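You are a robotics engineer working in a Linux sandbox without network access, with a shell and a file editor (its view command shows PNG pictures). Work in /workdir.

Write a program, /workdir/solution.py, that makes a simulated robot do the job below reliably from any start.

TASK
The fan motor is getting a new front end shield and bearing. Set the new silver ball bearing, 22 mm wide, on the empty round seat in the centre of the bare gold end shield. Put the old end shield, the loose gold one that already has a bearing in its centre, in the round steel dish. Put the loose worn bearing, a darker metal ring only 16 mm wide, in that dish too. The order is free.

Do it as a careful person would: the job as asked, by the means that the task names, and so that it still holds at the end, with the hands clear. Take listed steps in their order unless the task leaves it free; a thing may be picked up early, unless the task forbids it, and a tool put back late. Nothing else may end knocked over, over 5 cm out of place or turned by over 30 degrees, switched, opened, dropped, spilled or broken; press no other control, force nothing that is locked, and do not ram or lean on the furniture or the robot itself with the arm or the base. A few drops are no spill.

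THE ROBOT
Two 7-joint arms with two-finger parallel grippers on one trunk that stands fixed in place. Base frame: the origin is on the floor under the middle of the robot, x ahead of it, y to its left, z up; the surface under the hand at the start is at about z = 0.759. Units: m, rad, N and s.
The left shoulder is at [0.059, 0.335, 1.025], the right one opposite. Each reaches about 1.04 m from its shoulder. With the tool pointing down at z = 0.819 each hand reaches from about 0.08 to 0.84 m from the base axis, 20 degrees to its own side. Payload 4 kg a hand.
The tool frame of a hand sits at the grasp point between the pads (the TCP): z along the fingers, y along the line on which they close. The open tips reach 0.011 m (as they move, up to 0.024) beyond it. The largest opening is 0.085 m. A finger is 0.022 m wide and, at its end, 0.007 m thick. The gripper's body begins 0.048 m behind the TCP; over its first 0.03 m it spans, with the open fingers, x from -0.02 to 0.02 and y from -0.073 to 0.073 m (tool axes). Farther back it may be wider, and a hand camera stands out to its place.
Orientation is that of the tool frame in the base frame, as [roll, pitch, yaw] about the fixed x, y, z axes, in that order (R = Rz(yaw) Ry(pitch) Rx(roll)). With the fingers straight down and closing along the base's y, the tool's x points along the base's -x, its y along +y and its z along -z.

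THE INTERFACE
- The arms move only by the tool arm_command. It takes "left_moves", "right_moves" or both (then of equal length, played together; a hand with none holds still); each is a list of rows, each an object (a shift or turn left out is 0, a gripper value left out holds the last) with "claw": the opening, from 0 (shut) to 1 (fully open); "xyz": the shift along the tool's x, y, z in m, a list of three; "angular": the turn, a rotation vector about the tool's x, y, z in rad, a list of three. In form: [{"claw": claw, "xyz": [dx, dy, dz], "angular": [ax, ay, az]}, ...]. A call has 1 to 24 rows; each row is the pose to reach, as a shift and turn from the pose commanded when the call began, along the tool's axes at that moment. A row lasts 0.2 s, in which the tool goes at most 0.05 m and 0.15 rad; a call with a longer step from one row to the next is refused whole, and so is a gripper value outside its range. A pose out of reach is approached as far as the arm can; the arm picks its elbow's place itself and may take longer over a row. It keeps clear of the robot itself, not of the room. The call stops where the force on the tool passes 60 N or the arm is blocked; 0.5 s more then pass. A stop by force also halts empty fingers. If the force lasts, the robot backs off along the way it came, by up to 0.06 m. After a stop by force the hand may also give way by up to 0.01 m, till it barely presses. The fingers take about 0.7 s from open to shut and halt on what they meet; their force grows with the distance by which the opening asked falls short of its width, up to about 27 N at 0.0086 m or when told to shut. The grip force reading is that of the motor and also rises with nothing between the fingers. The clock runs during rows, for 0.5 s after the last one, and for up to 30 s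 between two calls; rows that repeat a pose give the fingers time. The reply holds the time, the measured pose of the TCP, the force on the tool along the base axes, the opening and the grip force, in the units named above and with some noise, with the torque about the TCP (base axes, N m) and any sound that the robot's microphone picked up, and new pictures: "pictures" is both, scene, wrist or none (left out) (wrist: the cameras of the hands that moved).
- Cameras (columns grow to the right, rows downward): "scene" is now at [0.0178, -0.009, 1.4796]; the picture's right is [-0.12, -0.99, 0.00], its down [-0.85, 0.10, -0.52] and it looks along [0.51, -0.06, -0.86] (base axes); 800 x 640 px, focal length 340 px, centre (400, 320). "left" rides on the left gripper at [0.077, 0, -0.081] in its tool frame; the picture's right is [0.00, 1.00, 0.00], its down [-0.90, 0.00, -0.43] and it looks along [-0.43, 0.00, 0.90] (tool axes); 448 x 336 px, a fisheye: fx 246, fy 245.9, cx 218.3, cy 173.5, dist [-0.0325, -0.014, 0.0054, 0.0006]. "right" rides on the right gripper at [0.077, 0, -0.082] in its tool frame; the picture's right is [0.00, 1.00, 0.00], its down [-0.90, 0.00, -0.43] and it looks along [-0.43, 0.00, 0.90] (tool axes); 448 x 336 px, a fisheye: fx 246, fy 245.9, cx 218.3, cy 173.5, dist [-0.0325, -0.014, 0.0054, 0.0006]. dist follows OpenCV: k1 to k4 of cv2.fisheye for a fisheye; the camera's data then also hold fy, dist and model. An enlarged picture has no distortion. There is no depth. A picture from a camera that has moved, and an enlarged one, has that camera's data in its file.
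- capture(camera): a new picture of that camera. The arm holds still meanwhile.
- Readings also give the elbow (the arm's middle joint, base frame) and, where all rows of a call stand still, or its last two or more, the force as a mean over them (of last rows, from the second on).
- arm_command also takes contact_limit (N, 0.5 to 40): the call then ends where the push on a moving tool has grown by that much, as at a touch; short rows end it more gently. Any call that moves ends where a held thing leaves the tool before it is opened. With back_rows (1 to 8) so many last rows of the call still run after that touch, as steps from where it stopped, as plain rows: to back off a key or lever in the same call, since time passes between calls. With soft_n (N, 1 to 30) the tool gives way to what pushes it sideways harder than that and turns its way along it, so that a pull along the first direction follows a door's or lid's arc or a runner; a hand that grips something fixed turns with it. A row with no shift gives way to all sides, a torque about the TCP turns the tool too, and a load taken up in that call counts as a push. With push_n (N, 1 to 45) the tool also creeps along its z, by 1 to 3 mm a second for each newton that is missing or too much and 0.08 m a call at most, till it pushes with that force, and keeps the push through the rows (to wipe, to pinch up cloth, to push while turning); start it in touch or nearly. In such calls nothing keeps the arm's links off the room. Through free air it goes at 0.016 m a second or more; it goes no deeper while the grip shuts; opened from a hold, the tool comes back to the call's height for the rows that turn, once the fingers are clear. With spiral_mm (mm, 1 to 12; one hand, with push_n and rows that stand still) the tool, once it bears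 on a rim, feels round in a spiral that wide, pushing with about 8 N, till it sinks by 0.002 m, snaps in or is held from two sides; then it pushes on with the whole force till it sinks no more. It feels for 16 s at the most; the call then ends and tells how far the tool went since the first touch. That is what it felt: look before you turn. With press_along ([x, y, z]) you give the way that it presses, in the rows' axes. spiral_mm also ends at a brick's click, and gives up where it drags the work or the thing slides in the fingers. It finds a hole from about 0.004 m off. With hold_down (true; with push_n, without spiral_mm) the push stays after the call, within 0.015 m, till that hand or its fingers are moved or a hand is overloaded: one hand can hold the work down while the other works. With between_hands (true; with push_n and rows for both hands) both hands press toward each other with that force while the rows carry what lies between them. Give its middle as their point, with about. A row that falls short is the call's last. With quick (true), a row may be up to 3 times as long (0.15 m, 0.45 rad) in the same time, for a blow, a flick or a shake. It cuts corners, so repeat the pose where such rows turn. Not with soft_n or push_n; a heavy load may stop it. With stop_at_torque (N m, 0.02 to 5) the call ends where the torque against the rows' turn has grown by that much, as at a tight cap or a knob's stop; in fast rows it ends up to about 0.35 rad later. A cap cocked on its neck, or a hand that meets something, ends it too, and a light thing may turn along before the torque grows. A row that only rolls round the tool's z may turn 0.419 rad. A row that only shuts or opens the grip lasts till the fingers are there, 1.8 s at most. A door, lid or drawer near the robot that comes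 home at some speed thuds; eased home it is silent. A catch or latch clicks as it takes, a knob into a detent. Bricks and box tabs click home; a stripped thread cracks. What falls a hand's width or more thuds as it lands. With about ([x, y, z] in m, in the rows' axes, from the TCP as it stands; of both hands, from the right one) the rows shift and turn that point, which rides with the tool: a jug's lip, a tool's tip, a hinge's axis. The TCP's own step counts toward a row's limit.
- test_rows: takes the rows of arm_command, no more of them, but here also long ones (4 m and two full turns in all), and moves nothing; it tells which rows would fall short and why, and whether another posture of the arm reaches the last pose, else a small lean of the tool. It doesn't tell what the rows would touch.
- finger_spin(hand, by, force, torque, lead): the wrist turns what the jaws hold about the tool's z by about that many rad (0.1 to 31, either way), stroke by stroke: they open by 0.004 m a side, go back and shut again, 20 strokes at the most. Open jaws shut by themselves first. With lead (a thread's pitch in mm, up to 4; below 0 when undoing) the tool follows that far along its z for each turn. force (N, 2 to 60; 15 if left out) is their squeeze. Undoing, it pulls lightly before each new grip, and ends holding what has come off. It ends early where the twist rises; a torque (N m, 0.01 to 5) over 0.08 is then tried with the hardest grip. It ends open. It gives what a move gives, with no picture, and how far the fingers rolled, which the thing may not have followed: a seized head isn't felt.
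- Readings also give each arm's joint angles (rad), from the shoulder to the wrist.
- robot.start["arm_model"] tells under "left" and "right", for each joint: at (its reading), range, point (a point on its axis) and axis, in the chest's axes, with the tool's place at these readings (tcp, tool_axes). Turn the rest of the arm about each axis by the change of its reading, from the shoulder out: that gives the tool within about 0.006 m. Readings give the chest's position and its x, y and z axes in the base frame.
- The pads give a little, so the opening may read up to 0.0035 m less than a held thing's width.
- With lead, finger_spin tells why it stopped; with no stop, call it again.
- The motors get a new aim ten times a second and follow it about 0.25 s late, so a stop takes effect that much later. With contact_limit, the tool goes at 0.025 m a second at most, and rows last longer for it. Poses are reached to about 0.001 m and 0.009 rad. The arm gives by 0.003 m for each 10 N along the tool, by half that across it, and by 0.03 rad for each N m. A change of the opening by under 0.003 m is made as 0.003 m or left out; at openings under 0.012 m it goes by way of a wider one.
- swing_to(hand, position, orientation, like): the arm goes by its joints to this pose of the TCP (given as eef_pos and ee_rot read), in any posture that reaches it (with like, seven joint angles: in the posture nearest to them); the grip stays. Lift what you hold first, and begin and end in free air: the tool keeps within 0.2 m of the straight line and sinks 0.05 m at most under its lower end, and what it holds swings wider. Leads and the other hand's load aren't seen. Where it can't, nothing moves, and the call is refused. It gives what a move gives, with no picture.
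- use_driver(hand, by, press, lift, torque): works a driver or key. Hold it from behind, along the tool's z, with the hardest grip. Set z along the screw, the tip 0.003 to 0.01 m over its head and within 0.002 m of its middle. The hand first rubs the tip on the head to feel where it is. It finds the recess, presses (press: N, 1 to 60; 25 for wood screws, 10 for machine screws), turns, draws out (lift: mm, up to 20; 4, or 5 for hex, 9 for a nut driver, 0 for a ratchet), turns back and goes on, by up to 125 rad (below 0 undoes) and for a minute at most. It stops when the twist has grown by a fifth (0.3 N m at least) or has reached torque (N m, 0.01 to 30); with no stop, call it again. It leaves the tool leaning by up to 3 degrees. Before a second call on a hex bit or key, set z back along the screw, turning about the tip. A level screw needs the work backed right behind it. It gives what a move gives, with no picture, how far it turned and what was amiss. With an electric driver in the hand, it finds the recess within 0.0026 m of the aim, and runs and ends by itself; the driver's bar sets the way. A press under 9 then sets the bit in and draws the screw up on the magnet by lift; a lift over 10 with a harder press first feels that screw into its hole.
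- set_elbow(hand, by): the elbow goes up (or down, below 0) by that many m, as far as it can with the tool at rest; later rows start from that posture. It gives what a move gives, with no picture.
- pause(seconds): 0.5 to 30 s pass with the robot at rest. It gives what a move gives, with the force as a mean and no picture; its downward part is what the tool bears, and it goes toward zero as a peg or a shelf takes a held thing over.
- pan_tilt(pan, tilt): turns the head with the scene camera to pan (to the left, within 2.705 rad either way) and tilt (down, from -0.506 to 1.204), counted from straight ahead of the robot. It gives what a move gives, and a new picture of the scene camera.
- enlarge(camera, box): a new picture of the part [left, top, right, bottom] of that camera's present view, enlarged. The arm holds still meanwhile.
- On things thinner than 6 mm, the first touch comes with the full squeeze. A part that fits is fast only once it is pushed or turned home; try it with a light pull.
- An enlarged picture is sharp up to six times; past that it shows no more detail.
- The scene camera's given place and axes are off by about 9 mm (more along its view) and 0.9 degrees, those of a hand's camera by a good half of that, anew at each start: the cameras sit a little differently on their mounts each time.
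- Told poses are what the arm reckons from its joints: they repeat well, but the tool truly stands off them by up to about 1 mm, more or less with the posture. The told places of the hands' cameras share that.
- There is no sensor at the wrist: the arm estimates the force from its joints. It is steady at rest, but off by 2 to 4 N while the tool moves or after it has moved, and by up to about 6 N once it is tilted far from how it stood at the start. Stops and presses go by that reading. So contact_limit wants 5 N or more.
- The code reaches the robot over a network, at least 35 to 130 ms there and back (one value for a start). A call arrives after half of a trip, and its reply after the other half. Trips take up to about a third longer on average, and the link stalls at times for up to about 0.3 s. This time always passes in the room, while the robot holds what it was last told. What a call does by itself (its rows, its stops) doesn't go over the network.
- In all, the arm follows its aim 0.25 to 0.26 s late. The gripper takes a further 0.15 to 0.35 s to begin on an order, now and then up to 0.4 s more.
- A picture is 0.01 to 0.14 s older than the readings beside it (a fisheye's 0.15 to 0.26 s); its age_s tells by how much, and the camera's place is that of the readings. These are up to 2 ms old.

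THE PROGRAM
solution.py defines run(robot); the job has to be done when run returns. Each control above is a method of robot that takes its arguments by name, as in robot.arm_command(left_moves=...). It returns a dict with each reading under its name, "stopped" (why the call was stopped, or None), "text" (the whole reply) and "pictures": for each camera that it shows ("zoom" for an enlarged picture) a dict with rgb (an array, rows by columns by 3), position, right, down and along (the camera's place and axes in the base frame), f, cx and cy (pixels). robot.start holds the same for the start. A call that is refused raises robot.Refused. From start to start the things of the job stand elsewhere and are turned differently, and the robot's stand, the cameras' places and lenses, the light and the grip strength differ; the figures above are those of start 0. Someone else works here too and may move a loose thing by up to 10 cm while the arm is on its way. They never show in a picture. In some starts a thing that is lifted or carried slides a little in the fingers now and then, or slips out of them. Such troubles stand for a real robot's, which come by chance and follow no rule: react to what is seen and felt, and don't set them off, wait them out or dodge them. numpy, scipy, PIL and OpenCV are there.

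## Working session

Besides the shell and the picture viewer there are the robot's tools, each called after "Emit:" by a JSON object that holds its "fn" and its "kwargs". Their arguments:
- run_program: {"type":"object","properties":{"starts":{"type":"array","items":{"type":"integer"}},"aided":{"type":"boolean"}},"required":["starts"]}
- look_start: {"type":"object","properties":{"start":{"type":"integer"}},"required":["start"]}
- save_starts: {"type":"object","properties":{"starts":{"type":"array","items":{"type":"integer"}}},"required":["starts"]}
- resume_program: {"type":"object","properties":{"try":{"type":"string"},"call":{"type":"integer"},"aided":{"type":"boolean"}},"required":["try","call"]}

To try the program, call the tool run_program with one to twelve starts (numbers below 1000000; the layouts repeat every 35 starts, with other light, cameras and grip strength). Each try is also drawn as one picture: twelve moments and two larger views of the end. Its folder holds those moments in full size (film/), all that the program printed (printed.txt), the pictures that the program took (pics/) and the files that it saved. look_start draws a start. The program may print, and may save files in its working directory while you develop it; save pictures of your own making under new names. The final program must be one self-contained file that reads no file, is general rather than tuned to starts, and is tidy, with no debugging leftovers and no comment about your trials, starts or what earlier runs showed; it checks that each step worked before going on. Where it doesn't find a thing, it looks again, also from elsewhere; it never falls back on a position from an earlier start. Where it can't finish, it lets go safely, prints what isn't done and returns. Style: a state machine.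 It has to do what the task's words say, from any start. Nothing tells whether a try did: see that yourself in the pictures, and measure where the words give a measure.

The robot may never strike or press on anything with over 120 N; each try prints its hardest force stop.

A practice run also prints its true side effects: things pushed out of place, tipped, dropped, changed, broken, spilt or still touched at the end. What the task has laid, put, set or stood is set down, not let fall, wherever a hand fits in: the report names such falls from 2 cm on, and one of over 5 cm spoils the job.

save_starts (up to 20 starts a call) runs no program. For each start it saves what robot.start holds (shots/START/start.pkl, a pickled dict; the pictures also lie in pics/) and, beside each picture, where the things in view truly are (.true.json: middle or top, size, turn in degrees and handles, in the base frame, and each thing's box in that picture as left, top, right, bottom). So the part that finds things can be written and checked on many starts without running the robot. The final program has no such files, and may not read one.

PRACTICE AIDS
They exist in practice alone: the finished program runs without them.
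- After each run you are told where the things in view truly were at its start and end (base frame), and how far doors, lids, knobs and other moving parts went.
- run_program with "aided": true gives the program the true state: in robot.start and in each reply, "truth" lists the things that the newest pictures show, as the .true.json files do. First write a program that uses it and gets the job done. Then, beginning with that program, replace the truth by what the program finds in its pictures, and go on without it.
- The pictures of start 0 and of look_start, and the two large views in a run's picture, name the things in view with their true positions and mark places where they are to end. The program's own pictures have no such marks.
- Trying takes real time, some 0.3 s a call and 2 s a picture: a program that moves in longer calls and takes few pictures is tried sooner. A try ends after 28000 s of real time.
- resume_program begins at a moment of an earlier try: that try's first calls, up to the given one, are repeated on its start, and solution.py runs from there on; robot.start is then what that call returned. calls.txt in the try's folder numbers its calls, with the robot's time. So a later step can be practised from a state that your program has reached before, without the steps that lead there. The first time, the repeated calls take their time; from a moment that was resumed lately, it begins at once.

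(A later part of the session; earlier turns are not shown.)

```bash
cd /workdir && cat dev/p3_hand.py dev/p4_arm.py
```

```text
# ---------------------------------------------------------- the hand's shape

FULL_OPENING = 0.085
PAD_HALF = 0.0105                # half the width of a fingertip
SHOULDER = np.array([0.059, 0.335, 1.025])
UPPER_ARM, FOREARM, HAND = 0.421, 0.314, 0.31


def tip_reach(opening):
    """How far beyond the TCP the fingertips are; they swing out on links as they shut."""
    return -0.0329 + np.sqrt(0.057 ** 2 - (opening / 2 - 0.006) ** 2)


def block(*sections):
    """Points on a bar with the given cross-sections (z, x from, x to, y from, y to)."""
    rows = np.vstack([np.linspace(a, b, 2 + int(abs(b[0] - a[0]) / 0.005))
                      for a, b in zip(sections, sections[1:])])
    shares = np.linspace(0, 1, 5)
    return np.array([[x0 + u * (x1 - x0), y0 + v * (y1 - y0), z] for z, x0, x1, y0, y1 in rows
                     for u in shares for v in shares[::2] if u in (0, 1) or v in (0, 1)])


def hand_parts(opening):
    """The convex parts of the gripper as points in the tool frame; the camera comes last."""
    tip, face = tip_reach(opening), opening / 2
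    finger = [
        block((tip, -PAD_HALF, PAD_HALF, face, face + 0.0075), (tip - 0.038, -0.011, 0.011, face, face + 0.0075)),
        block((tip - 0.016, -0.007, 0.007, face + 0.007, face + 0.013),
              (tip - 0.040, -0.0135, 0.0135, face + 0.002, face + 0.024),
              (tip - 0.055, -0.0135, 0.0135, face + 0.002, face + 0.031)),
        block((tip - 0.039, -0.02, 0.02, face + 0.001, face + 0.014), (-0.078, -0.02, 0.02, 0.007, 0.02)),
        block((tip - 0.05, -0.012, 0.012, face + 0.018, face + 0.031), (-0.085, -0.012, 0.012, 0.045, 0.068)),
    ]
    body = block((-0.072, -0.03, 0.03, -0.04, 0.04), (-0.14, -0.04, 0.04, -0.04, 0.04))
    camera = block((-0.066, 0.06, 0.095, -0.02, 0.02), (-0.11, 0.04, 0.105, -0.02, 0.02))
    return finger + [part * [1, -1, 1] for part in finger] + [body, camera]


@lru_cache(maxsize=None)
def hand_points(opening):
    return np.vstack(hand_parts(opening))


def fingertips(width, opening):
    """Points on the ends of the fingers as they go from an opening to a width."""
    return np.array([[x, side * y, tip_reach(width)] for x in (-PAD_HALF, 0.0, PAD_HALF) for side in (-1, 1)
                     for y in np.linspace(width / 2, opening / 2 + 0.0075, 3)])


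def tool_axes(azimuth, tilt):
    """Fingers down, leaning forward by tilt along the azimuth, with the camera in front."""
    return Rotation.from_euler("xyz", [np.pi, -tilt, azimuth]).as_matrix()


def outward(point):
    """The azimuth in which the arm reaches out to a point."""
    return azimuth_of(point - SHOULDER)


def strain(tool):
    """A cost for an arm that is stretched out, here or a little higher, or has its wrist straight."""
    wrist = tool.carry(-UP * HAND) - SHOULDER
    reach = np.linalg.norm(wrist)
    stretch = max(reach, np.linalg.norm(wrist + 0.06 * UP)) - 0.965 * (UPPER_ARM + FOREARM)
    sag = np.arccos(np.clip((reach ** 2 + FOREARM ** 2 - UPPER_ARM ** 2) / (2 * reach * FOREARM), -1, 1))
    forearm = np.arccos(-wrist[2] / reach) - sag
    fingers = np.arctan2(tool.axes[:, 2] @ heading(azimuth_of(wrist)), -tool.axes[2, 2])
    return 2 * over(stretch) + 15 * max(0.0, 0.25 + fingers - forearm) + 60 * max(0.0, fingers - forearm)


# ----------------------------------------------------------------- the robot

class Missing(Exception):
    """A part isn't where it was looked for."""


class Dropped(Exception):
    """The part has left the fingers."""


class Blocked(Exception):
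    """The arm has met something, or can't get to a pose."""


def read_pose(reply, hand):
    return Pose(np.array(reply[hand + "_eef_pos"]), Rotation.from_euler("xyz", reply[hand + "_ee_rot"]).as_matrix())


def path_through(start, waypoints, stride):
    poses = []
    for here, there in zip((start, *waypoints), waypoints):
        shift, spin = here.step_to(there)
        count = int(np.ceil(max(np.linalg.norm(shift) / stride, np.linalg.norm(spin) / 0.1, 1.0)))
        poses += [here @ Pose(shift * k / count, turn(spin * k / count)) for k in range(1, count + 1)]
    return poses


def rows_for(start, poses, **extra):
    return [{"xyz": shift.tolist(), "angular": spin.tolist(), **extra}
            for shift, spin in map(start.step_to, poses)]


class Rig:
    """The left arm with its gripper, and the cameras of that hand and of the head."""
    PARKED = Pose(np.array([0.37, 0.42, 1.02]), tool_axes(0.0, 0.26))
    POSTURE = [-0.2, 0.0, 0.0, 1.9, 0.0, 0.9, 0.0]

    def __init__(self, robot):
        self.robot = robot
        self.holding = 0.0       # the width of the part in the fingers
        self.read(robot.start)
        self.aim = self.pose     # of the last move
        self.lenses = dict(robot.start["pictures"])
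        self.mount = self.pose.inverse() @ camera_pose(self.lenses["left"])
        self.corrections = {"left": Pose(np.zeros(3)), "scene": Pose(np.zeros(3))}
        self.calibrated = False

    def read(self, reply):
        self.pose, self.width, self.elbow = read_pose(reply, "left"), reply["left_width"], reply["left_elbow"][2]
        if self.holding and (self.width < 0.5 * self.holding or "left the tool" in (reply.get("stopped") or "")):
            self.holding = 0.0
            raise Dropped
        return reply

    def make_ready(self):
        """Draw both hands back from the booth, and turn the left one's camera to the front."""
        right = read_pose(self.robot.start, "right")
        aside = [replace(right, position=np.array(place))
                 for place in ([0.32, right.position[1], 1.08], [0.30, -0.42, 1.05])]
        self.read(self.robot.arm_command(right_moves=rows_for(right, path_through(right, aside, 0.04)[:24])))
        self.move(replace(self.pose, position=np.array([0.33, self.pose.position[1], 1.05])), opening=FULL_OPENING)
        self.swing(self.PARKED)

    def swing(self, pose):
        """Go to a pose in front of the booth, with the arm in its working posture."""
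        angles = Rotation.from_matrix(pose.axes).as_euler("xyz")
        self.read(self.robot.swing_to(hand="left", position=pose.position.tolist(),
                                      orientation=angles.tolist(), like=self.POSTURE))

    def move(self, *waypoints, stride=0.03, opening=None, touch=None):
        """Go through waypoints.  With touch, stop at that force and tell whether it came."""
        start, poses, self.aim = self.pose, path_through(self.pose, waypoints, stride), waypoints[-1]
        claw = {} if opening is None else {"claw": min(1.0, opening / FULL_OPENING)}
        guard = {} if touch is None else {"contact_limit": touch}
        while poses:
            batch, poses = poses[:24], poses[24:]
            if self.read(self.robot.arm_command(left_moves=rows_for(start, batch, **claw), **guard))["stopped"]:
                if touch is None:
                    raise Blocked
                return True
            start = batch[-1]
            if np.linalg.norm(start.position - self.pose.position) > 0.015:
                raise Blocked
        return False

    def settle(self, target):
        """Take out the error that a move has left."""
        for _ in range(3):
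            error = target.position - self.pose.position
            if np.linalg.norm(error) < 0.0007:
                return
            self.move(target.shifted(-0.3 * error))
        if np.linalg.norm(target.position - self.pose.position) > 0.003:
            raise Blocked

    def raise_elbow(self):
        """Keep the elbow well over the walls of the booth."""
        if self.elbow < 1.18:
            self.read(self.robot.set_elbow(hand="left", by=0.15))

    def grip(self, opening):
        self.read(self.robot.arm_command(left_moves=[{"claw": min(1.0, opening / FULL_OPENING)}] * 3))

    def overview(self, pan):
        """Turn the head to the bench and take its whole picture."""
        self.lenses["scene"] = self.read(self.robot.pan_tilt(pan=pan, tilt=0.82))["pictures"]["scene"]
        return View(self.lenses["scene"], self.corrections["scene"])

    def view(self, camera, point, radius, blockers=()):
        """A picture of a camera, enlarged to a radius round a point."""
        self.read(self.robot.pause(seconds=0.5))
        lens, correction = self.lenses[camera], self.corrections[camera]
        eye = (self.pose @ self.mount if camera == "left" else camera_pose(lens)) @ correction
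        local = eye.inverse().carry(point)
        size = np.array(lens["rgb"].shape[1::-1])
        half = max(lens["f"] * radius / np.linalg.norm(local), size[0] / 12)
        if 2 * half > size.min():
            picture = self.robot.capture(camera=camera)["pictures"][camera]
        else:
            middle = np.clip(pixels(lens, local), half, size - half)
            box = [int(edge) for edge in (*(middle - half), *(middle + half))]
            picture = self.robot.enlarge(camera=camera, box=box)["pictures"]["zoom"]
        if camera == "left":
            blockers = [*blockers, *(self.pose.carry(part) for part in hand_parts(self.width)[:-1])]
        return View(picture, correction, blockers, exact=camera == "left" and self.calibrated)
```

```bash
cd /workdir && cat dev/p5_scene.py
```

```text
# ------------------------------------------------------------- what is known

LEDGES = (0.0, SEAT_HEIGHT, DISH_FLOOR, SHIELD.height, STEEL_DISH.height)  # where a part may lie, over the bench
ANY_HEIGHT = (-0.024, -0.012, 0.0, 0.012, 0.024)  # and seem to lie, to a camera whose place isn't known well
SLANTS = (0.25, 0.5, 0.75, 1.0)
STANDING_SLACK = (0.001, 0.03)   # seen from above, a part on its edge tells little of its height and slant
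TILE = 0.02                      # the span within which a standing part looks much the same


class Scene:
    """The booth and the parts as they were last seen."""

    def __init__(self):
        self.booth = None
        self.parts = {}
        self.handled = set()     # parts that the hand has been at; they may lie any way

    def note(self, name, part):
        last = self.parts.get(name)
        if last and last.shape is part.shape is BEARING_ON_EDGE and last.axes[:, 0] @ part.axes[:, 0] < 0:
            part = replace(part, axes=part.axes @ turn(np.pi * UP))  # from above, its two faces look alike
        self.parts[name] = part
        if name not in self.handled:
            self.booth.back = max(self.booth.back, part.position[0] + 0.02)

    def others(self, name):
        return [part for other, part in self.parts.items() if other != name]

    def is_near(self, name, point, distance):
        return name in self.parts and apart(point, self.parts[name].position) < distance

    def ground(self, name, points):
        """The height of the floor that a part would have under it at each point."""
        hosts = [host for host in self.others(name) if host.shape.bore[0] > SHAPES[name][0].girth[0]]
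        return np.max([np.full(points.shape[:-1], BENCH), *(host.ground(points) for host in hosts)], axis=0)

    def clearance(self, name, points):
        """How far some points are from all parts but one."""
        return min((part.clearance(points) for part in self.others(name) if apart(points[0], part.position) < 0.25),
                   default=1.0)

    def at_rest(self, view, name, part):
        """The part lying flat on what is under it, unless an exact view speaks against that."""
        ground = self.ground(name, part.position)
        top = view.onto(part.top, ground + part.shape.height)
        flat = replace(part, position=at_height(top, ground), axes=upright(top, part.yaw).axes)
        if view.exact:
            flat = view.fit(flat, (1e-5, 1e-4))
        sunk = part.position[2] < ground and part.slant < 0.1
        return flat if sunk or flat.quality > part.quality - 0.1 else part

    def is_that_shield(self, view, name, part):
        """The old end shield is the one with a bearing, as long as nothing has been moved."""
        if self.handled & {OLD, NEW} and self.is_near(BARE if name == OLD else OLD, part.position, 0.03):
            return False
        if part.shape.righted or part.slant > 0.15:
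            return name in self.handled
        if name == BARE and NEW in self.handled:
            return True
        return view.shows(BEARING, part.carry(UP * BEARING.height)) == (name == OLD)

    def is_that_bearing(self, view, name, part):
        """It is neither the bearing in the old end shield nor the other loose one."""
        if OLD in self.parts and self.is_near(OLD, view.onto(part.top, self.parts[OLD].position[2] + 0.007), 0.012):
            return False
        if name not in self.handled and view.shows(BARE_SHIELD, part.position + UP * SHIELD.height):
            return False
        if part.shape.stands:
            return view.is_grey(part.carry(part.shape.edges[:, 0] * [0, 1, 1]))
        return all(view.fit(Part.under(rival, part.top, part.axes), (0.002, 0.02)).quality < part.quality
                   for rival in SHAPES[WORN if name == NEW else NEW] if not rival.stands)

    def is_borne(self, name, part):
        """Whether a part lies on the floor, on something small or on another part."""
        hull = part.hull()
        gap = (hull[:, 2] - self.ground(name, hull)).min()
        return -0.008 < gap and (gap < 0.012 or self.clearance(name, hull) < 0.004)

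    def is_detail(self, view, name, part):
        """Whether a part shows within the outline of a larger one."""
        return any(apart(view.onto(part.top, other.top[2]), other.position) < other.shape.girth[1]
                   for other in self.others(name) if other.shape.radius > part.shape.radius)

    def could_be(self, view, name, part):
        """Tell a part from what looks like it."""
        if name in self.handled:
            doubtful = (part.shape.stands or part.slant > 0.2) and part.position[0] > self.booth.back
            possible = not doubtful and self.is_borne(name, part)
        else:
            possible = not self.is_detail(view, name, part)
        if not possible or self.booth.room(part.position) < 0.0:
            return False
        if name in (OLD, BARE):
            return self.is_that_shield(view, name, part)
        return name == DISH or self.is_that_bearing(view, name, part)

    def candidates(self, view, name, place, span, thorough):
        """Batches of what might be a part near a place, the likelier ways to lie first."""
        handled, last = name in self.handled, self.parts.get(name)
        lying = [shape for shape in SHAPES[name] if not shape.stands] if handled else SHAPES[name][:1]
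        rises = ANY_HEIGHT if not view.exact else LEDGES if handled else (0.0,)
        if last is not None and (last.slant > 0.1 or last.shape.stands):
            slack = STANDING_SLACK if last.shape.stands else (0.01, 0.1)
            yield [view.fit(last, slack), *view.find(last.shape, last.top, span, (last.axes,), slack)]
        yield [part for shape, rise in product(lying, rises) for part in
               view.find(shape, at_height(place, BENCH + rise + shape.height), span, count=2 + int(span / 0.05))]
        if not (handled and thorough):
            return
        count = int(np.ceil(span / TILE))
        ticks = (2 * np.arange(count) + 1 - count) * TILE
        tiles = [place + [x, y, 0.0] for x, y in product(ticks, ticks)]
        yield [part for shape, tile in product(SHAPES[name][len(lying):], tiles) for part in
               view.find(shape, at_height(tile, self.ground(name, tile) + shape.height), TILE, slack=STANDING_SLACK)]
        for slant in SLANTS:
            yield [part for shape in lying
                   for part in view.find_leaning(shape, at_height(place, BENCH + 0.008), span, slant)]

    def sightings(self, view, name, place, span, least=SEEN, thorough=True):
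        """Where a picture shows a part within a span of a place, the best first."""
        kept = []
        for batch in self.candidates(view, name, place, span, thorough):
            rested = [self.at_rest(view, name, part) for part in batch if part.quality > 0.8 * least]
            pool, kept = best_first(kept + rested), []
            for part in pool:
                vague = part.slant > 0.2 and name != OLD  # a leaning ring fits many things
                clear = part.quality > least + 0.1 * vague
                fresh = all(apart(part.top, other.top) > part.shape.radius for other in kept)
                if clear and fresh and self.could_be(view, name, part):
                    kept.append(part)
            if kept and kept[0].quality > WELL_SEEN:
                break
        return kept

    def is_in_place(self, name):
        part, host = self.parts[name], self.parts[DESTINATION[name]]
        offset = apart(part.position, host.position)
        sunk = abs(part.position[2] - host.ground(host.position)) < 0.004
        if part.shape.righted or part.slant > 0.1 or not sunk:
            return False
        if name == NEW:
            return offset < 0.0015
        if name == OLD:
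            return offset < 0.032 and not self.is_near(WORN, part.position, 0.036)
        leaves_room = offset > 0.027 or self.is_near(OLD, host.position, 0.032)
        return offset < 0.047 and leaves_room


# --------------------------------------------------------------------- plans

HOPELESS = 1000.0                # the cost of a pose that the hand can't take
TILTS = np.arange(-0.5, 1.13, 0.06)  # with these, nothing of the hand is lower than its fingertips


@dataclass
class Stance:
    """How the hand stands to take or to leave a part."""
    tool: Pose
    width: float                 # of what comes between the fingers
    opening: float
    cost: float
    held: Part = None            # the part in the tool frame, the way up that it is to be set down

    @property
    def back(self):
        """The way back along the fingers, for a unit of height."""
        return UP + self.tool.axes[:, 2] * [1, 1, 0] / min(self.tool.axes[2, 2], -0.75)


def cheapest(stances, *surcharges):
    """The stance that costs least; a surcharge is worked out only while it can matter."""
    best = None
    for stance in sorted(stances, key=lambda stance: stance.cost):
        for surcharge in surcharges:
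            if best is None or stance.cost < min(best.cost, HOPELESS):
                stance.cost += surcharge(stance)
        if best is None or stance.cost < best.cost:
            best = stance
    return best


def grips(shape):
    """How the fingers may close on a part: azimuth, offset from its middle, depth, width, spare opening, cost."""
    spares = ((0.015, 0.0), (0.010, 5.0)) if shape.radius > 0.02 else ((0.014, 0.0), (0.008, 3.0), (0.005, 7.0))
    for (rank, depth), (spare, cost) in product(enumerate(shape.depths), spares):
        for azimuth in (0.0, np.pi) if shape.righted else (0.0,):
            yield azimuth, 0.0, depth, 2 * shape.girth[0], spare, cost + 2 * rank
            if shape.stands:     # on its faces
                yield azimuth + np.pi / 2, 0.0, 0.6 * depth, 2 * shape.box[0], spare, cost + 2 * rank + 3
    if shape is SHIELD:          # astride its wall
        for (rank, depth), side in product(enumerate(shape.depths), (-0.033, 0.033)):
            yield 0.0, side, depth, 0.005, 0.018, 15.0 + 2 * rank


def tilt_of(tool):
    return np.arctan2(tool.axes[2, 0], -tool.axes[2, 2])


@lru_cache(maxsize=None)
def holds(shape):
    """Stances in a part's own frame.  Those with which the hand can right a fallen part are preferred."""
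    part, stances = Part(np.zeros(3), shape=shape), []
    for tilt, shift, (azimuth, side, depth, width, spare, cost) in product(
            TILTS, (-0.0095, -0.005, 0.0, 0.005, 0.0095), grips(shape)):
        # The end of the pads passes the part's middle at the depth, with that shift from their own middle.
        axes = tool_axes(azimuth, tilt)
        tool = Pose(np.array([0.0, side, shape.height - depth]) - axes @ [shift, 0.0, tip_reach(width)], axes)
        tips, hand, held = fingertips(width, width), hand_points(width + spare), tool.inverse() @ part
        if min(part.clearance(tool.carry(hand[half])) for half in (hand[:, 1] < 0, hand[:, 1] >= 0)) < 0.002:
            continue
        if side and tool.carry(tips)[:, 2].min() < 0.007:
            continue
        cost += 6 * abs(tilt - 0.2) + 200 * abs(shift + depth * np.sin(tilt) / 2)
        if shape.righted:
            end = held.righted().inverse()
            fall = -end.carry(tips)[:, 2].min()
            if abs(tilt_of(end) - TILTS.mean()) < 0.86 and abs(end.axes[2, 1]) < 0.1 and fall < 0.01:
                held, cost = held.righted(), cost + over(fall)
            else:
                cost += 50
        stances.append(Stance(tool, width, width + spare, cost, held))
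    return stances


class Planner:
    """Chooses poses and paths for the hand from what is known."""

    def __init__(self, scene):
        self.scene = scene
        self.failures = []       # tool poses that didn't work

    def awkwardness(self, name, tool, points):
        """A cost for holding the tool at a pose, with the points that ride on it."""
        points, wrist = tool.carry(points), tool.carry(-UP * HAND) + np.outer([-1, 1], [0.0, 0.05, 0.0])
        room = min(self.scene.booth.room(points), self.scene.booth.room(wrist)) - 0.02
        gap = min(self.scene.clearance(name, points), points[:, 2].min() - BENCH + 0.008, room)
        repeats = sum(np.linalg.norm(shift) < 0.005 and np.linalg.norm(spin) < 0.25
                      for shift, spin in map(tool.step_to, self.failures))
        return (2 * over(0.006 - gap) + 10 * over(0.001 - gap) + HOPELESS * (gap < -0.0015) + 10 * repeats
                + 0.4 * over(self.scene.booth.intrusion(points)))

    def headroom(self, name, stance):
        """How high the fingertips are over the floor."""
        tips = stance.tool.carry(fingertips(stance.width, stance.opening))
        return float((tips[:, 2] - self.scene.ground(name, tips)).min())

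    def vantage(self, point, mount, distance, side=0.0, tilt=0.45):
        """A pose from which the hand's camera looks at a point, from farther off if there is no room."""
        stances, hand = [], hand_points(FULL_OPENING)
        for swing, lean, farther in product((0.0, -0.3, 0.3, -0.6, 0.6), np.arange(0.15, 1.0, 0.05), (1.0, 1.4, 2.0)):
            axes = tool_axes(outward(point) + side + swing, lean)
            tool = Pose(point - axes @ mount.carry(UP * distance * farther), axes)
            cost = strain(tool) + 8 * abs(swing) + 10 * abs(lean - tilt) + 40 * (farther - 1)
            stances.append(Stance(tool, 0.0, FULL_OPENING, cost))
        return cheapest(stances, lambda stance: 3 * over(self.scene.booth.intrusion(stance.tool.carry(hand)) + 0.03),
                        lambda stance: self.awkwardness(None, stance.tool, hand)).tool

    def landing(self, name, hold, spot):
        """A cost for setting a part down on a spot with a hold."""
        end = replace(hold, tool=upright(spot, outward(spot)) @ hold.tool)
        return (min(strain(end.tool), 60.0) + 3 * over(0.001 - self.headroom(name, end))
                + min(self.awkwardness(name, end.tool, hand_points(hold.width + 0.006)), 60.0))

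    def grasp(self, name):
        """The best way to take a part that also lets the hand set it down again, if there is one."""
        part, spot = self.scene.parts[name], min(self.spots(name), key=lambda spot: spot[1])[0]
        straight, period = outward(part.position) - part.yaw, part.shape.period
        spins = np.arange(0.0, 6.28, period) if period else straight + np.arange(-15, 16) * 0.2
        stances = []
        for hold in holds(part.shape):
            cost = hold.cost + (0.0 if part.shape.righted else 0.5 * self.landing(name, hold, spot))
            stances += [replace(hold, tool=part @ upright(np.zeros(3), spin) @ hold.tool, cost=cost + 5 * swing)
                        for spin, swing in zip(spins, abs(wrap(spins + hold.tool.yaw - straight))) if swing < 1.9]
        best = cheapest(stances, lambda stance: strain(stance.tool) + HOPELESS * (strain(stance.tool) > 40),
                        lambda stance: 15 * over(0.001 - self.headroom(name, stance)),
                        lambda stance: self.awkwardness(name, stance.tool, hand_points(stance.opening)))
        return best if best.cost < HOPELESS else None

    def spots(self, name):
        """Places for a part at its destination, each with a cost."""
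        host = self.scene.parts[DESTINATION[name]]
        middle = at_height(host.position, host.ground(host.position))
        if name == NEW:
            return [(middle, 0.0)]
        # The bearing goes to the far side of the dish, and leaves the near side to the shield.
        mate, offset, radii = ((OLD, 0.038, (0.03, 0.038, 0.043)) if name == WORN else
                               (WORN, -0.012, (0.004, 0.012, 0.019)))
        wanted = middle + offset * heading(outward(middle))
        spots = [middle + radius * heading(outward(middle) + k * np.pi / 8) for radius in radii for k in range(16)]
        return [(spot, 100 * apart(spot, wanted) + 100 * self.scene.is_near(mate, spot, 0.044)) for spot in spots]

    def free_spots(self, name, origin):
        """Places with room round them where a part can be laid aside, each with a cost."""
        booth, reach = self.scene.booth, SHAPES[name][0].radius + 0.025
        spots = np.array([[x, booth.across(share), BENCH]
                          for x, share in product(np.arange(0.46, 0.73, 0.02), np.linspace(0.15, 0.85, 21))])
        costs = 100 * booth.clutter(spots[None], reach)[0] + 30 * apart(spots, origin)
        for other in self.scene.others(name):
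            costs += 2000 * np.maximum(0.0, other.shape.radius + reach + 0.02 - apart(spots, other.position))
        return list(zip(spots, costs))

    def outlook(self, name, part):
        """A cost for the next step in righting a part."""
        if not part.shape.righted:
            return 0.0
        spins = (0.0,) if part.shape.stands else np.arange(4) * np.pi / 2
        tools = [part @ Pose(UP * part.shape.height / 2, tool_axes(spin + azimuth, tilt))
                 for spin in spins for azimuth, tilt in ((0.0, TILTS[0]), (np.pi, TILTS[-1]))]
        return min(strain(tool) + self.awkwardness(name, tool, hand_points(FULL_OPENING))
                   for tool in tools if abs(wrap(tool.yaw - outward(part.position))) < 1.75)

    def release(self, name, tool, held, width, spots):
        """The best way to set a part, now held with the tool at a pose, down on one of some spots."""
        hold, load, stances = held.inverse(), held.hull(), []
        for (spot, cost), swing, spare in product(spots, np.arange(-5, 6) * 0.3, (0.010, 0.005)):
            azimuth = outward(spot) + swing
            cost += 5 * abs(swing) + 3 * abs(azimuth - tool.yaw) + 5 * (spare < 0.01)
            stances.append(Stance(upright(spot, azimuth - hold.yaw) @ hold, width, round(width + spare, 4), cost))

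        def awkwardness(stance):
            return self.awkwardness(name, stance.tool, np.vstack([hand_points(stance.opening), load]))

        best = cheapest(stances, lambda stance: strain(stance.tool), awkwardness,
                        lambda stance: self.outlook(name, stance.tool @ held))
        return replace(best, tool=best.tool.shifted(UP * max(0.0, -self.headroom(name, best))))

    def clearest(self, name, points, *ways):
        """Of some directions, the first in which points can rise well clear of the other parts, or else the best."""
        return max(ways, key=lambda way: min(
            0.005, *(self.scene.clearance(name, points + way * rise) for rise in np.arange(1, 10) * 0.005)))

    def level(self, name, path):
        """The height for a carried part's foot: just over the things along a path."""
        reach = SHAPES[name][0].radius + 0.03
        tops = [other.top[2] for other in self.scene.others(name)
                if apart(path, other.position).min() < other.shape.radius + reach]
        return max([BENCH + SHIELD.height, *tops]) + 0.013

    def route(self, name, start, end):
        """A path for a carried part: over plain cloth where it can, and into the dish from the robot's side."""
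        shares = np.linspace(0.0, 1.0, 41)
        bows = np.array(list(product(np.linspace(-0.3, 0.3, 13), *[np.linspace(-0.12, 0.12, 7)] * 2)))
        sways = bows @ np.sin(np.pi * np.outer([1, 2, 3], shares))
        paths = start + shares[:, None] * (end - start) + sways[..., None] * np.cross(UP, end - start)
        radius = SHAPES[name][0].radius + 0.015
        risk = 1.0 + 8 * self.scene.booth.clutter(paths, radius)
        risk += 200 * np.maximum(0.0, paths[..., 0] - max(start[0], end[0]))
        for other in self.scene.others(name):
            distance = apart(paths, other.position)
            nearness = np.clip((other.shape.radius + radius + 0.02 - distance) / 0.03, 0.0, 1.0)
            if other.shape is STEEL_DISH:
                behind = (paths - other.position) @ heading(outward(other.position)) / (distance + 1e-9)
                nearness *= (distance > 0.06) * (1 + behind)
            risk += 8 * nearness
        return paths[(risk[:, 1:] * apart(paths[:, 1:], paths[:, :-1])).sum(1).argmin()]
```

```bash
cd /workdir && cat dev/p6_job.py; cat dev/lg.sh; cat dev/build.sh
```

```text
# --------------------------------------------------------- the state machine

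class State(Enum):
    PREPARE = auto()
    SURVEY = auto()
    CALIBRATE = auto()
    CHOOSE = auto()
    INSPECT = auto()
    GRASP = auto()
    CARRY = auto()
    SET_DOWN = auto()
    LAY_ASIDE = auto()
    LET_GO = auto()
    SEARCH = auto()
    RECOVER = auto()
    UNTWIST = auto()
    LEAVE = auto()
    END = auto()


class Job:
    MOST_STEPS = 250
    MOST_TRIES = 20              # to take one part
    MOST_SEARCHES = 4            # for one part
    MOST_MISSES = 3              # in setting a part down at its destination
    CRUISE = BENCH + 0.085       # the empty hand travels with its TCP at least this high

    def __init__(self, robot):
        self.robot = robot
        self.rig = Rig(robot)
        self.scene = Scene()
        self.planner = Planner(self.scene)
        self.steps = 0
        self.name = None         # the part in work
        self.held = None         # that part in the tool frame
        self.origin = None       # where it was taken from
        self.misses = 0          # how often setting it down has failed since
        self.stuck = False       # whether a move has failed since the arm was put in its working posture
        self.wanted = None       # the part that is missing
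        self.checked = set()     # parts seen in their places since the hand last moved one
        self.given_up = {}       # parts, and why; likewise
        self.tries, self.searches = Counter(), Counter()

    def run(self):
        state = State.PREPARE
        while state is not State.END and self.steps < 2 * self.MOST_STEPS:
            self.steps += 1
            state = self.step(state)
        for name, host in DESTINATION.items():
            if name not in self.checked:
                reason = self.given_up.get(name, "too many steps")
                print(f"Not done: the {name} isn't seen in its place in the {host}: {reason}.")

    def step(self, state):
        """Run a state, and tell which one follows."""
        try:
            return getattr(self, state.name.lower())()
        except Missing as missing:
            self.wanted = missing.args[0]
            return State.LAY_ASIDE if self.rig.holding else State.SEARCH
        except Dropped:
            self.scene.note(self.name, Part(at_height(self.load().position, BENCH), shape=SHAPES[self.name][0]))
            return State.RECOVER
        except (Blocked, self.robot.Refused):
            if self.scene.booth is None:
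                return State.SURVEY
            self.planner.failures.append(self.rig.aim)
            self.stuck = state is not State.UNTWIST
            return State.RECOVER

    # Moving and looking

    def load(self):
        """The held part in the base frame."""
        return self.rig.pose @ self.held

    def doorway(self):
        return replace(Rig.PARKED, position=np.array([Rig.PARKED.position[0], self.scene.booth.left - 0.22, 0.99]))

    def travel(self, target, opening=FULL_OPENING):
        """Take the empty hand up, across and down to a pose."""
        here = self.rig.pose
        if apart(here.position, Rig.PARKED.position) < 0.03:
            here = self.doorway()
        level = np.clip(max(here.position[2], target.position[2]), self.CRUISE, self.doorway().position[2])
        corners = [pose.raised_to(max(pose.position[2], level)) for pose in (here, target)]
        self.rig.move(*corners, target, opening=opening)
        self.rig.raise_elbow()

    def park(self):
        if apart(self.rig.pose.position, Rig.PARKED.position) > 0.03:
            self.travel(self.doorway())
            self.rig.move(Rig.PARKED)

    def head_views(self, pan):
        """Enlarged pictures of the booth's floor, each with the place that it shows."""
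        self.park()
        self.rig.overview(pan)
        places = [np.array([0.72, self.scene.booth.across(share), BENCH]) for share in (0.27, 0.73)]
        return [(self.rig.view("scene", place, 0.22), place) for place in places]

    def look(self, name, span):
        """Measure a part from where the hand is; tell whether it shows near its last place."""
        last = self.scene.parts[name]
        blockers = [self.load().hull()] if self.rig.holding else []
        view = self.rig.view("left", last.top, last.shape.radius + span, blockers)
        seen = self.scene.sightings(view, name, last.position, span)
        if seen:
            self.scene.note(name, seen[0])
        return bool(seen)

    def visit(self, name, sides=(0.0, 0.6)):
        """Go and measure a part from above."""
        last = self.scene.parts.get(name)
        for side in sides if last else ():
            self.travel(self.planner.vantage(last.top, self.rig.mount, 0.2 + 0.4 * last.shape.radius, side))
            if self.look(name, 0.04 if last.quality else 0.07):
                return
        raise Missing(name)

    def measure_hold(self):
        """See how the part sits in the fingers; it may have slid."""
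        load, slack = self.load(), (0.005, 0.1)
        view = self.rig.view("left", load.top, load.shape.radius + 0.012)
        seen = [view.fit(load, slack)]
        if seen[0].quality < WELL_SEEN:
            pivoted = [turn(angle * self.rig.pose.axes[:, 1]) @ load.axes for angle in (-0.4, -0.2, 0.0, 0.2, 0.4)]
            for sunk in (0.0, 0.3 * load.shape.height):
                seen += view.find(load.shape, load.top - sunk * UP, 0.012, pivoted, slack, count=2)
        best = best_first(seen)[0]
        if best.quality > 0.8 * SEEN:
            self.held = self.rig.pose.inverse() @ best

    def lift(self, toward, way=UP):
        """Raise the part, or the fingers that left it, over the things on the line to a point."""
        level = self.planner.level(self.name, np.linspace(self.load().position, toward, 20))
        self.rig.move(self.rig.pose.shifted(way * max(0.01, level - self.load().hull()[:, 2].min())), stride=0.012)

    def carry_to(self, tool):
        """Bring the held part over the place that it has with the tool at a pose, and turn it to match."""
        start, here, there = self.rig.pose, self.load().position, (tool @ self.held).position
        path, hull = self.planner.route(self.name, here, at_height(there, here[2])), self.held.hull()
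        level = max(self.planner.level(self.name, path), start.carry(hull)[:, 2].min() - 0.002)
        swing = UP * (tool.yaw - start.yaw)
        lean = start.step_to(Pose(np.zeros(3), turn(-swing)) @ tool)[1]
        count = int(np.clip(max(apart(here, there) / 0.017, np.linalg.norm([swing, lean]) / 0.09), 1, 20))
        stations = []
        for share in np.arange(1, count + 1) / count:
            axes = turn(share * swing) @ start.axes @ turn(share * lean)
            position = path[round(share * (len(path) - 1))] - axes @ self.held.position
            stations.append(Pose(at_height(position, level - (hull @ axes[2]).min()), axes))
        self.rig.move(*stations)

    def release_on(self, spots):
        return self.planner.release(self.name, self.rig.pose, self.held, self.rig.holding, spots)

    def open_fingers(self, opening):
        self.scene.note(self.name, self.load())
        self.rig.holding = 0.0
        self.rig.grip(opening)

    def put_on(self, spots, leeway):
        """Lower the part by feel onto one of some spots, and let go if it comes to rest at the right height."""
        stance = self.release_on(spots)
        self.carry_to(stance.tool)
        near = stance.tool.shifted(0.008 * UP)
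        touched = self.rig.move(near, stride=0.005, touch=8)
        if not touched:
            self.rig.settle(near)
            touched = self.rig.move(stance.tool.shifted(-0.012 * UP), stride=0.002, touch=6)
        if touched and abs(self.rig.pose.position[2] - stance.tool.position[2]) < leeway:
            self.open_fingers(stance.opening)
        else:
            self.misses += 1
            self.planner.failures.append(stance.tool)
        self.lift(self.load().position)

    # The states; each returns the next one

    def prepare(self):
        self.rig.make_ready()
        return State.SURVEY

    def survey(self):
        """Find the booth's walls and the parts, roughly, with the head camera."""
        self.scene.booth = Booth(self.rig.overview(0.0), back=0.7)
        views = self.head_views(0.0)
        for name in SHAPES:
            seen = best_first(part for view, place in views
                              for part in self.scene.sightings(view, name, place, 0.22, least=0.4))
            if seen:
                self.scene.note(name, seen[0])
        return State.CALIBRATE

    def calibrate(self):
        """Learn how the cameras sit on their mounts, from views of the new bearing."""
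        if NEW not in self.scene.parts:
            raise Missing(NEW)
        rough, sightings = self.scene.parts[NEW], []
        for distance, side, tilt in ((0.27, 0.0, 0.25), (0.17, 0.6, 0.25), (0.17, -0.6, 0.25), (0.17, 0.0, 0.55)):
            top, span = self.scene.parts[NEW].top, 0.025 if sightings else 0.05
            self.travel(self.planner.vantage(top, self.rig.mount, distance, side, tilt))
            view = self.rig.view("left", top, BEARING.radius + span)
            seen = best_first(part for rise in ANY_HEIGHT
                              for part in view.find(BEARING, top + UP * rise, span, slack=(0.03, 1e-4)))
            if not seen or seen[0].quality < SEEN or not self.scene.could_be(view, NEW, seen[0]):
                raise Missing(NEW)
            sightings.append((camera_pose(view.picture), view.camera.inverse().carry(seen[0].top)))
            correction, top, misfit = mount_correction(sightings)
            if misfit > 0.0006:
                raise Missing(NEW)
            self.rig.corrections["left"] = correction
            self.scene.parts[NEW] = replace(seen[0], position=at_height(top, BENCH))
        self.rig.calibrated = True
        shift = (self.scene.parts[NEW].position - rough.position) * [1, 1, 0]
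        if np.linalg.norm(shift) < 0.04:
            self.rig.corrections["scene"] = Pose(shift @ camera_pose(self.rig.lenses["scene"]).axes)
            head = View(self.rig.lenses["scene"], self.rig.corrections["scene"])
            self.scene.booth = Booth(head, self.scene.booth.back + shift[0])
            for name in set(self.scene.parts) - {NEW}:
                self.scene.parts[name] = self.scene.parts[name].shifted(shift)
        return State.CHOOSE

    def choose(self):
        """Go on with the part in work, then with any other that isn't yet seen in its place."""
        if self.stuck:
            return State.UNTWIST
        if self.steps > self.MOST_STEPS:
            return State.LEAVE
        if not self.rig.calibrated and self.searches[NEW] <= self.MOST_SEARCHES and NEW not in self.given_up:
            return State.CALIBRATE
        for name in (self.name, *DESTINATION):
            if name and name not in self.checked and name not in self.given_up:
                self.name = name
                return State.INSPECT
        return State.LEAVE

    def inspect(self):
        """Measure the part and its destination; it is to be taken unless it lies there."""
        name, parts = self.name, self.scene.parts
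        self.visit(DESTINATION[name])
        host = parts[DESTINATION[name]]
        if not (self.scene.is_near(name, host.position, host.shape.bore[0]) and self.look(name, 0.025)):
            self.visit(name)
        if not self.scene.is_in_place(name):
            return State.GRASP
        self.checked.add(name)
        return State.CHOOSE

    def grasp(self):
        """Come down along the fingers, look again just short of the part, and take it."""
        name, before = self.name, self.scene.parts[self.name]
        stance = self.planner.grasp(name) if self.tries[name] < self.MOST_TRIES else None
        if stance is None:
            self.given_up[name] = "it could not be taken, or would not stay"
            return State.CHOOSE
        self.tries[name] += 1
        hand, rise = hand_points(stance.opening), min(before.shape.height, 0.03) + 0.006
        near = stance.tool.shifted(rise * self.planner.clearest(name, stance.tool.carry(hand), stance.back, UP))
        far = near.shifted(0.04 * self.planner.clearest(name, near.carry(hand), UP, stance.back))
        self.travel(far, stance.opening)
        touched = self.rig.move(near, stride=0.005, touch=8)
        if not touched:
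            shift = np.zeros(3) if before.shape.righted or before.slant > 0.1 else self.last_look()
            if shift is None:
                self.rig.move(far)
                return State.INSPECT
            stance.tool = stance.tool.shifted(shift)
            touched = self.rig.move(stance.tool, stride=0.003, touch=8)
        self.scene.handled.add(name)
        if not touched:
            self.rig.settle(stance.tool)
            self.rig.grip(0.0)
            if abs(self.rig.width - stance.width) < 0.004:
                return self.take_up(stance)
            self.rig.grip(stance.opening)
        self.planner.failures.append(stance.tool)
        self.rig.move(near, far, stride=0.015)
        return State.INSPECT

    def last_look(self):
        """How far the part is from where it was measured; None if it has to be measured anew."""
        before = self.scene.parts[self.name]
        if not self.look(self.name, 0.012):
            return np.zeros(3) if self.tries[self.name] > 1 else None
        shift = self.scene.parts[self.name].top - before.top
        return shift if np.linalg.norm(shift) < 0.005 else None

    def take_up(self, stance):
        """Lift the part.  One that had fallen over is laid aside, a quarter turn nearer to upright."""
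        part = self.scene.parts[self.name]
        self.held, self.origin, self.misses = stance.held, part.position, 0
        self.rig.holding = stance.width
        self.checked.clear()
        self.given_up.clear()
        toward = part if part.shape.righted else self.scene.parts[DESTINATION[self.name]]
        points = stance.tool.carry(np.vstack([hand_points(stance.width), self.held.hull()]))
        self.lift(toward.position, self.planner.clearest(self.name, points, UP, stance.back))
        return State.LAY_ASIDE if part.shape.righted else State.CARRY

    def carry(self):
        """Bring the part over its destination, and make sure that this is still there."""
        if self.misses >= self.MOST_MISSES:
            return State.LAY_ASIDE
        host = DESTINATION[self.name]
        self.carry_to(self.release_on(self.planner.spots(self.name)).tool)
        before = self.scene.parts[host].position
        if not (self.look(host, 0.02) or self.look(host, 0.12)):
            raise Missing(host)
        if self.scene.is_near(host, before, 0.01):
            return State.SET_DOWN
        self.misses += 1
        return State.CARRY

    def set_down(self):
        self.measure_hold()
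        self.put_on(self.planner.spots(self.name), max(0.004, self.held.shape.height / 2))
        return State.CARRY if self.rig.holding else State.CHOOSE

    def lay_aside(self):
        """Set the part down on a free spot, so that it can be taken anew."""
        if self.misses >= 2 * self.MOST_MISSES:
            return State.LET_GO
        self.put_on(self.planner.free_spots(self.name, self.origin), 0.012)
        if self.rig.holding:
            return State.LAY_ASIDE
        if self.held.shape.stands:  # it may have rolled or toppled; if it doesn't show, the fingers will tell
            with suppress(Missing):
                self.visit(self.name)
            return State.GRASP
        if self.misses:
            self.name = None
        return State.CHOOSE

    def let_go(self):
        """Lower the part by feel right where it is, and open the fingers."""
        height = self.load().hull()[:, 2].min() - BENCH
        with suppress(Blocked):
            self.rig.move(self.rig.pose.shifted(-(height + 0.01) * UP), stride=0.004, touch=6)
        self.open_fingers(self.rig.holding + 0.01)
        self.name = None
        return State.RECOVER

    def search_views(self, name, last):
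        """Pictures from more and more places, each with the place and the span that it shows."""
        around = [] if last is None else [last.position + [x, y, 0.0] for x, y in product((0.05, -0.05), repeat=2)]
        sweep = [np.array([x, self.scene.booth.across(share), BENCH])
                 for x, share in product((0.55, 0.7, 0.85, 0.42), (0.14, 0.38, 0.62, 0.86))]
        for places, pan in ((around, 0.0), (sweep, 0.15)):
            for place in (at_height(place, BENCH) for place in places):
                self.travel(self.planner.vantage(place, self.rig.mount, 0.3))
                yield self.rig.view("left", place, 0.09 + SHAPES[name][0].radius), place, 0.09
            for view, place in self.head_views(pan):
                yield view, place, 0.22

    def search(self):
        """Look for a missing part, and check each lead from close by."""
        name = self.wanted
        self.searches[name] += 1
        last = self.scene.parts.pop(name, None)
        for view, place, span in self.search_views(name, last) if self.searches[name] <= self.MOST_SEARCHES else ():
            for lead in self.scene.sightings(view, name, place, span, least=0.45, thorough=view.exact)[:2]:
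                self.scene.parts[name] = lead
                try:
                    self.visit(name, sides=(0.0,))
                    return State.CHOOSE
                except Missing:
                    del self.scene.parts[name]
        for part, host in DESTINATION.items():
            if name in (part, host):
                self.given_up[part] = f"the {name} was not found"
        return State.CHOOSE

    def recover(self):
        """After a slip or a collision: rise clear."""
        here = self.rig.pose
        with suppress(Blocked):
            if self.rig.holding:
                self.misses += 1
                self.lift(self.load().position)
            else:
                self.rig.move(here.raised_to(max(here.position[2] + 0.01, self.CRUISE)), stride=0.015)
        return State.LAY_ASIDE if self.rig.holding else State.CHOOSE

    def untwist(self):
        """Take the empty hand out of the booth, and put the arm back in its working posture."""
        self.stuck = False
        with suppress(Blocked):
            self.travel(self.doorway())
        self.rig.swing(self.doorway())
        return State.CHOOSE

    def leave(self):
        """Take the hand out of the booth."""
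        self.park()
        return State.END


def run(robot):
    Job(robot).run()
#!/bin/bash
# lg.sh run from to  (call numbers)
awk -v a=$2 -v b=$3 '{ if (match($0,/#[0-9]+/)) n=substr($0,RSTART+1,RLENGTH-1)+0; if (n>=a && n<=b) print }' /workdir/runs/$1/log.txt | sed 's/stopped in row/STOP/; s/(left hand): the force on the tool changed.*//; s/  */ /g' | grep -v "^== CHOOSE" | cut -c1-190
#!/bin/bash
# build.sh [final]
cd /workdir; cat dev/p1_head.py dev/p2_vision.py dev/p3_hand.py dev/p4_arm.py dev/p5_scene.py dev/p6_job.py > dev/final.py
if [ "$1" = final ]; then cp dev/final.py solution.py; else cat dev/final.py dev/trace.py dev/keys.py $2 > solution.py; fi
python3 -c "import ast;ast.parse(open('solution.py').read())"; wc -l dev/final.py
```

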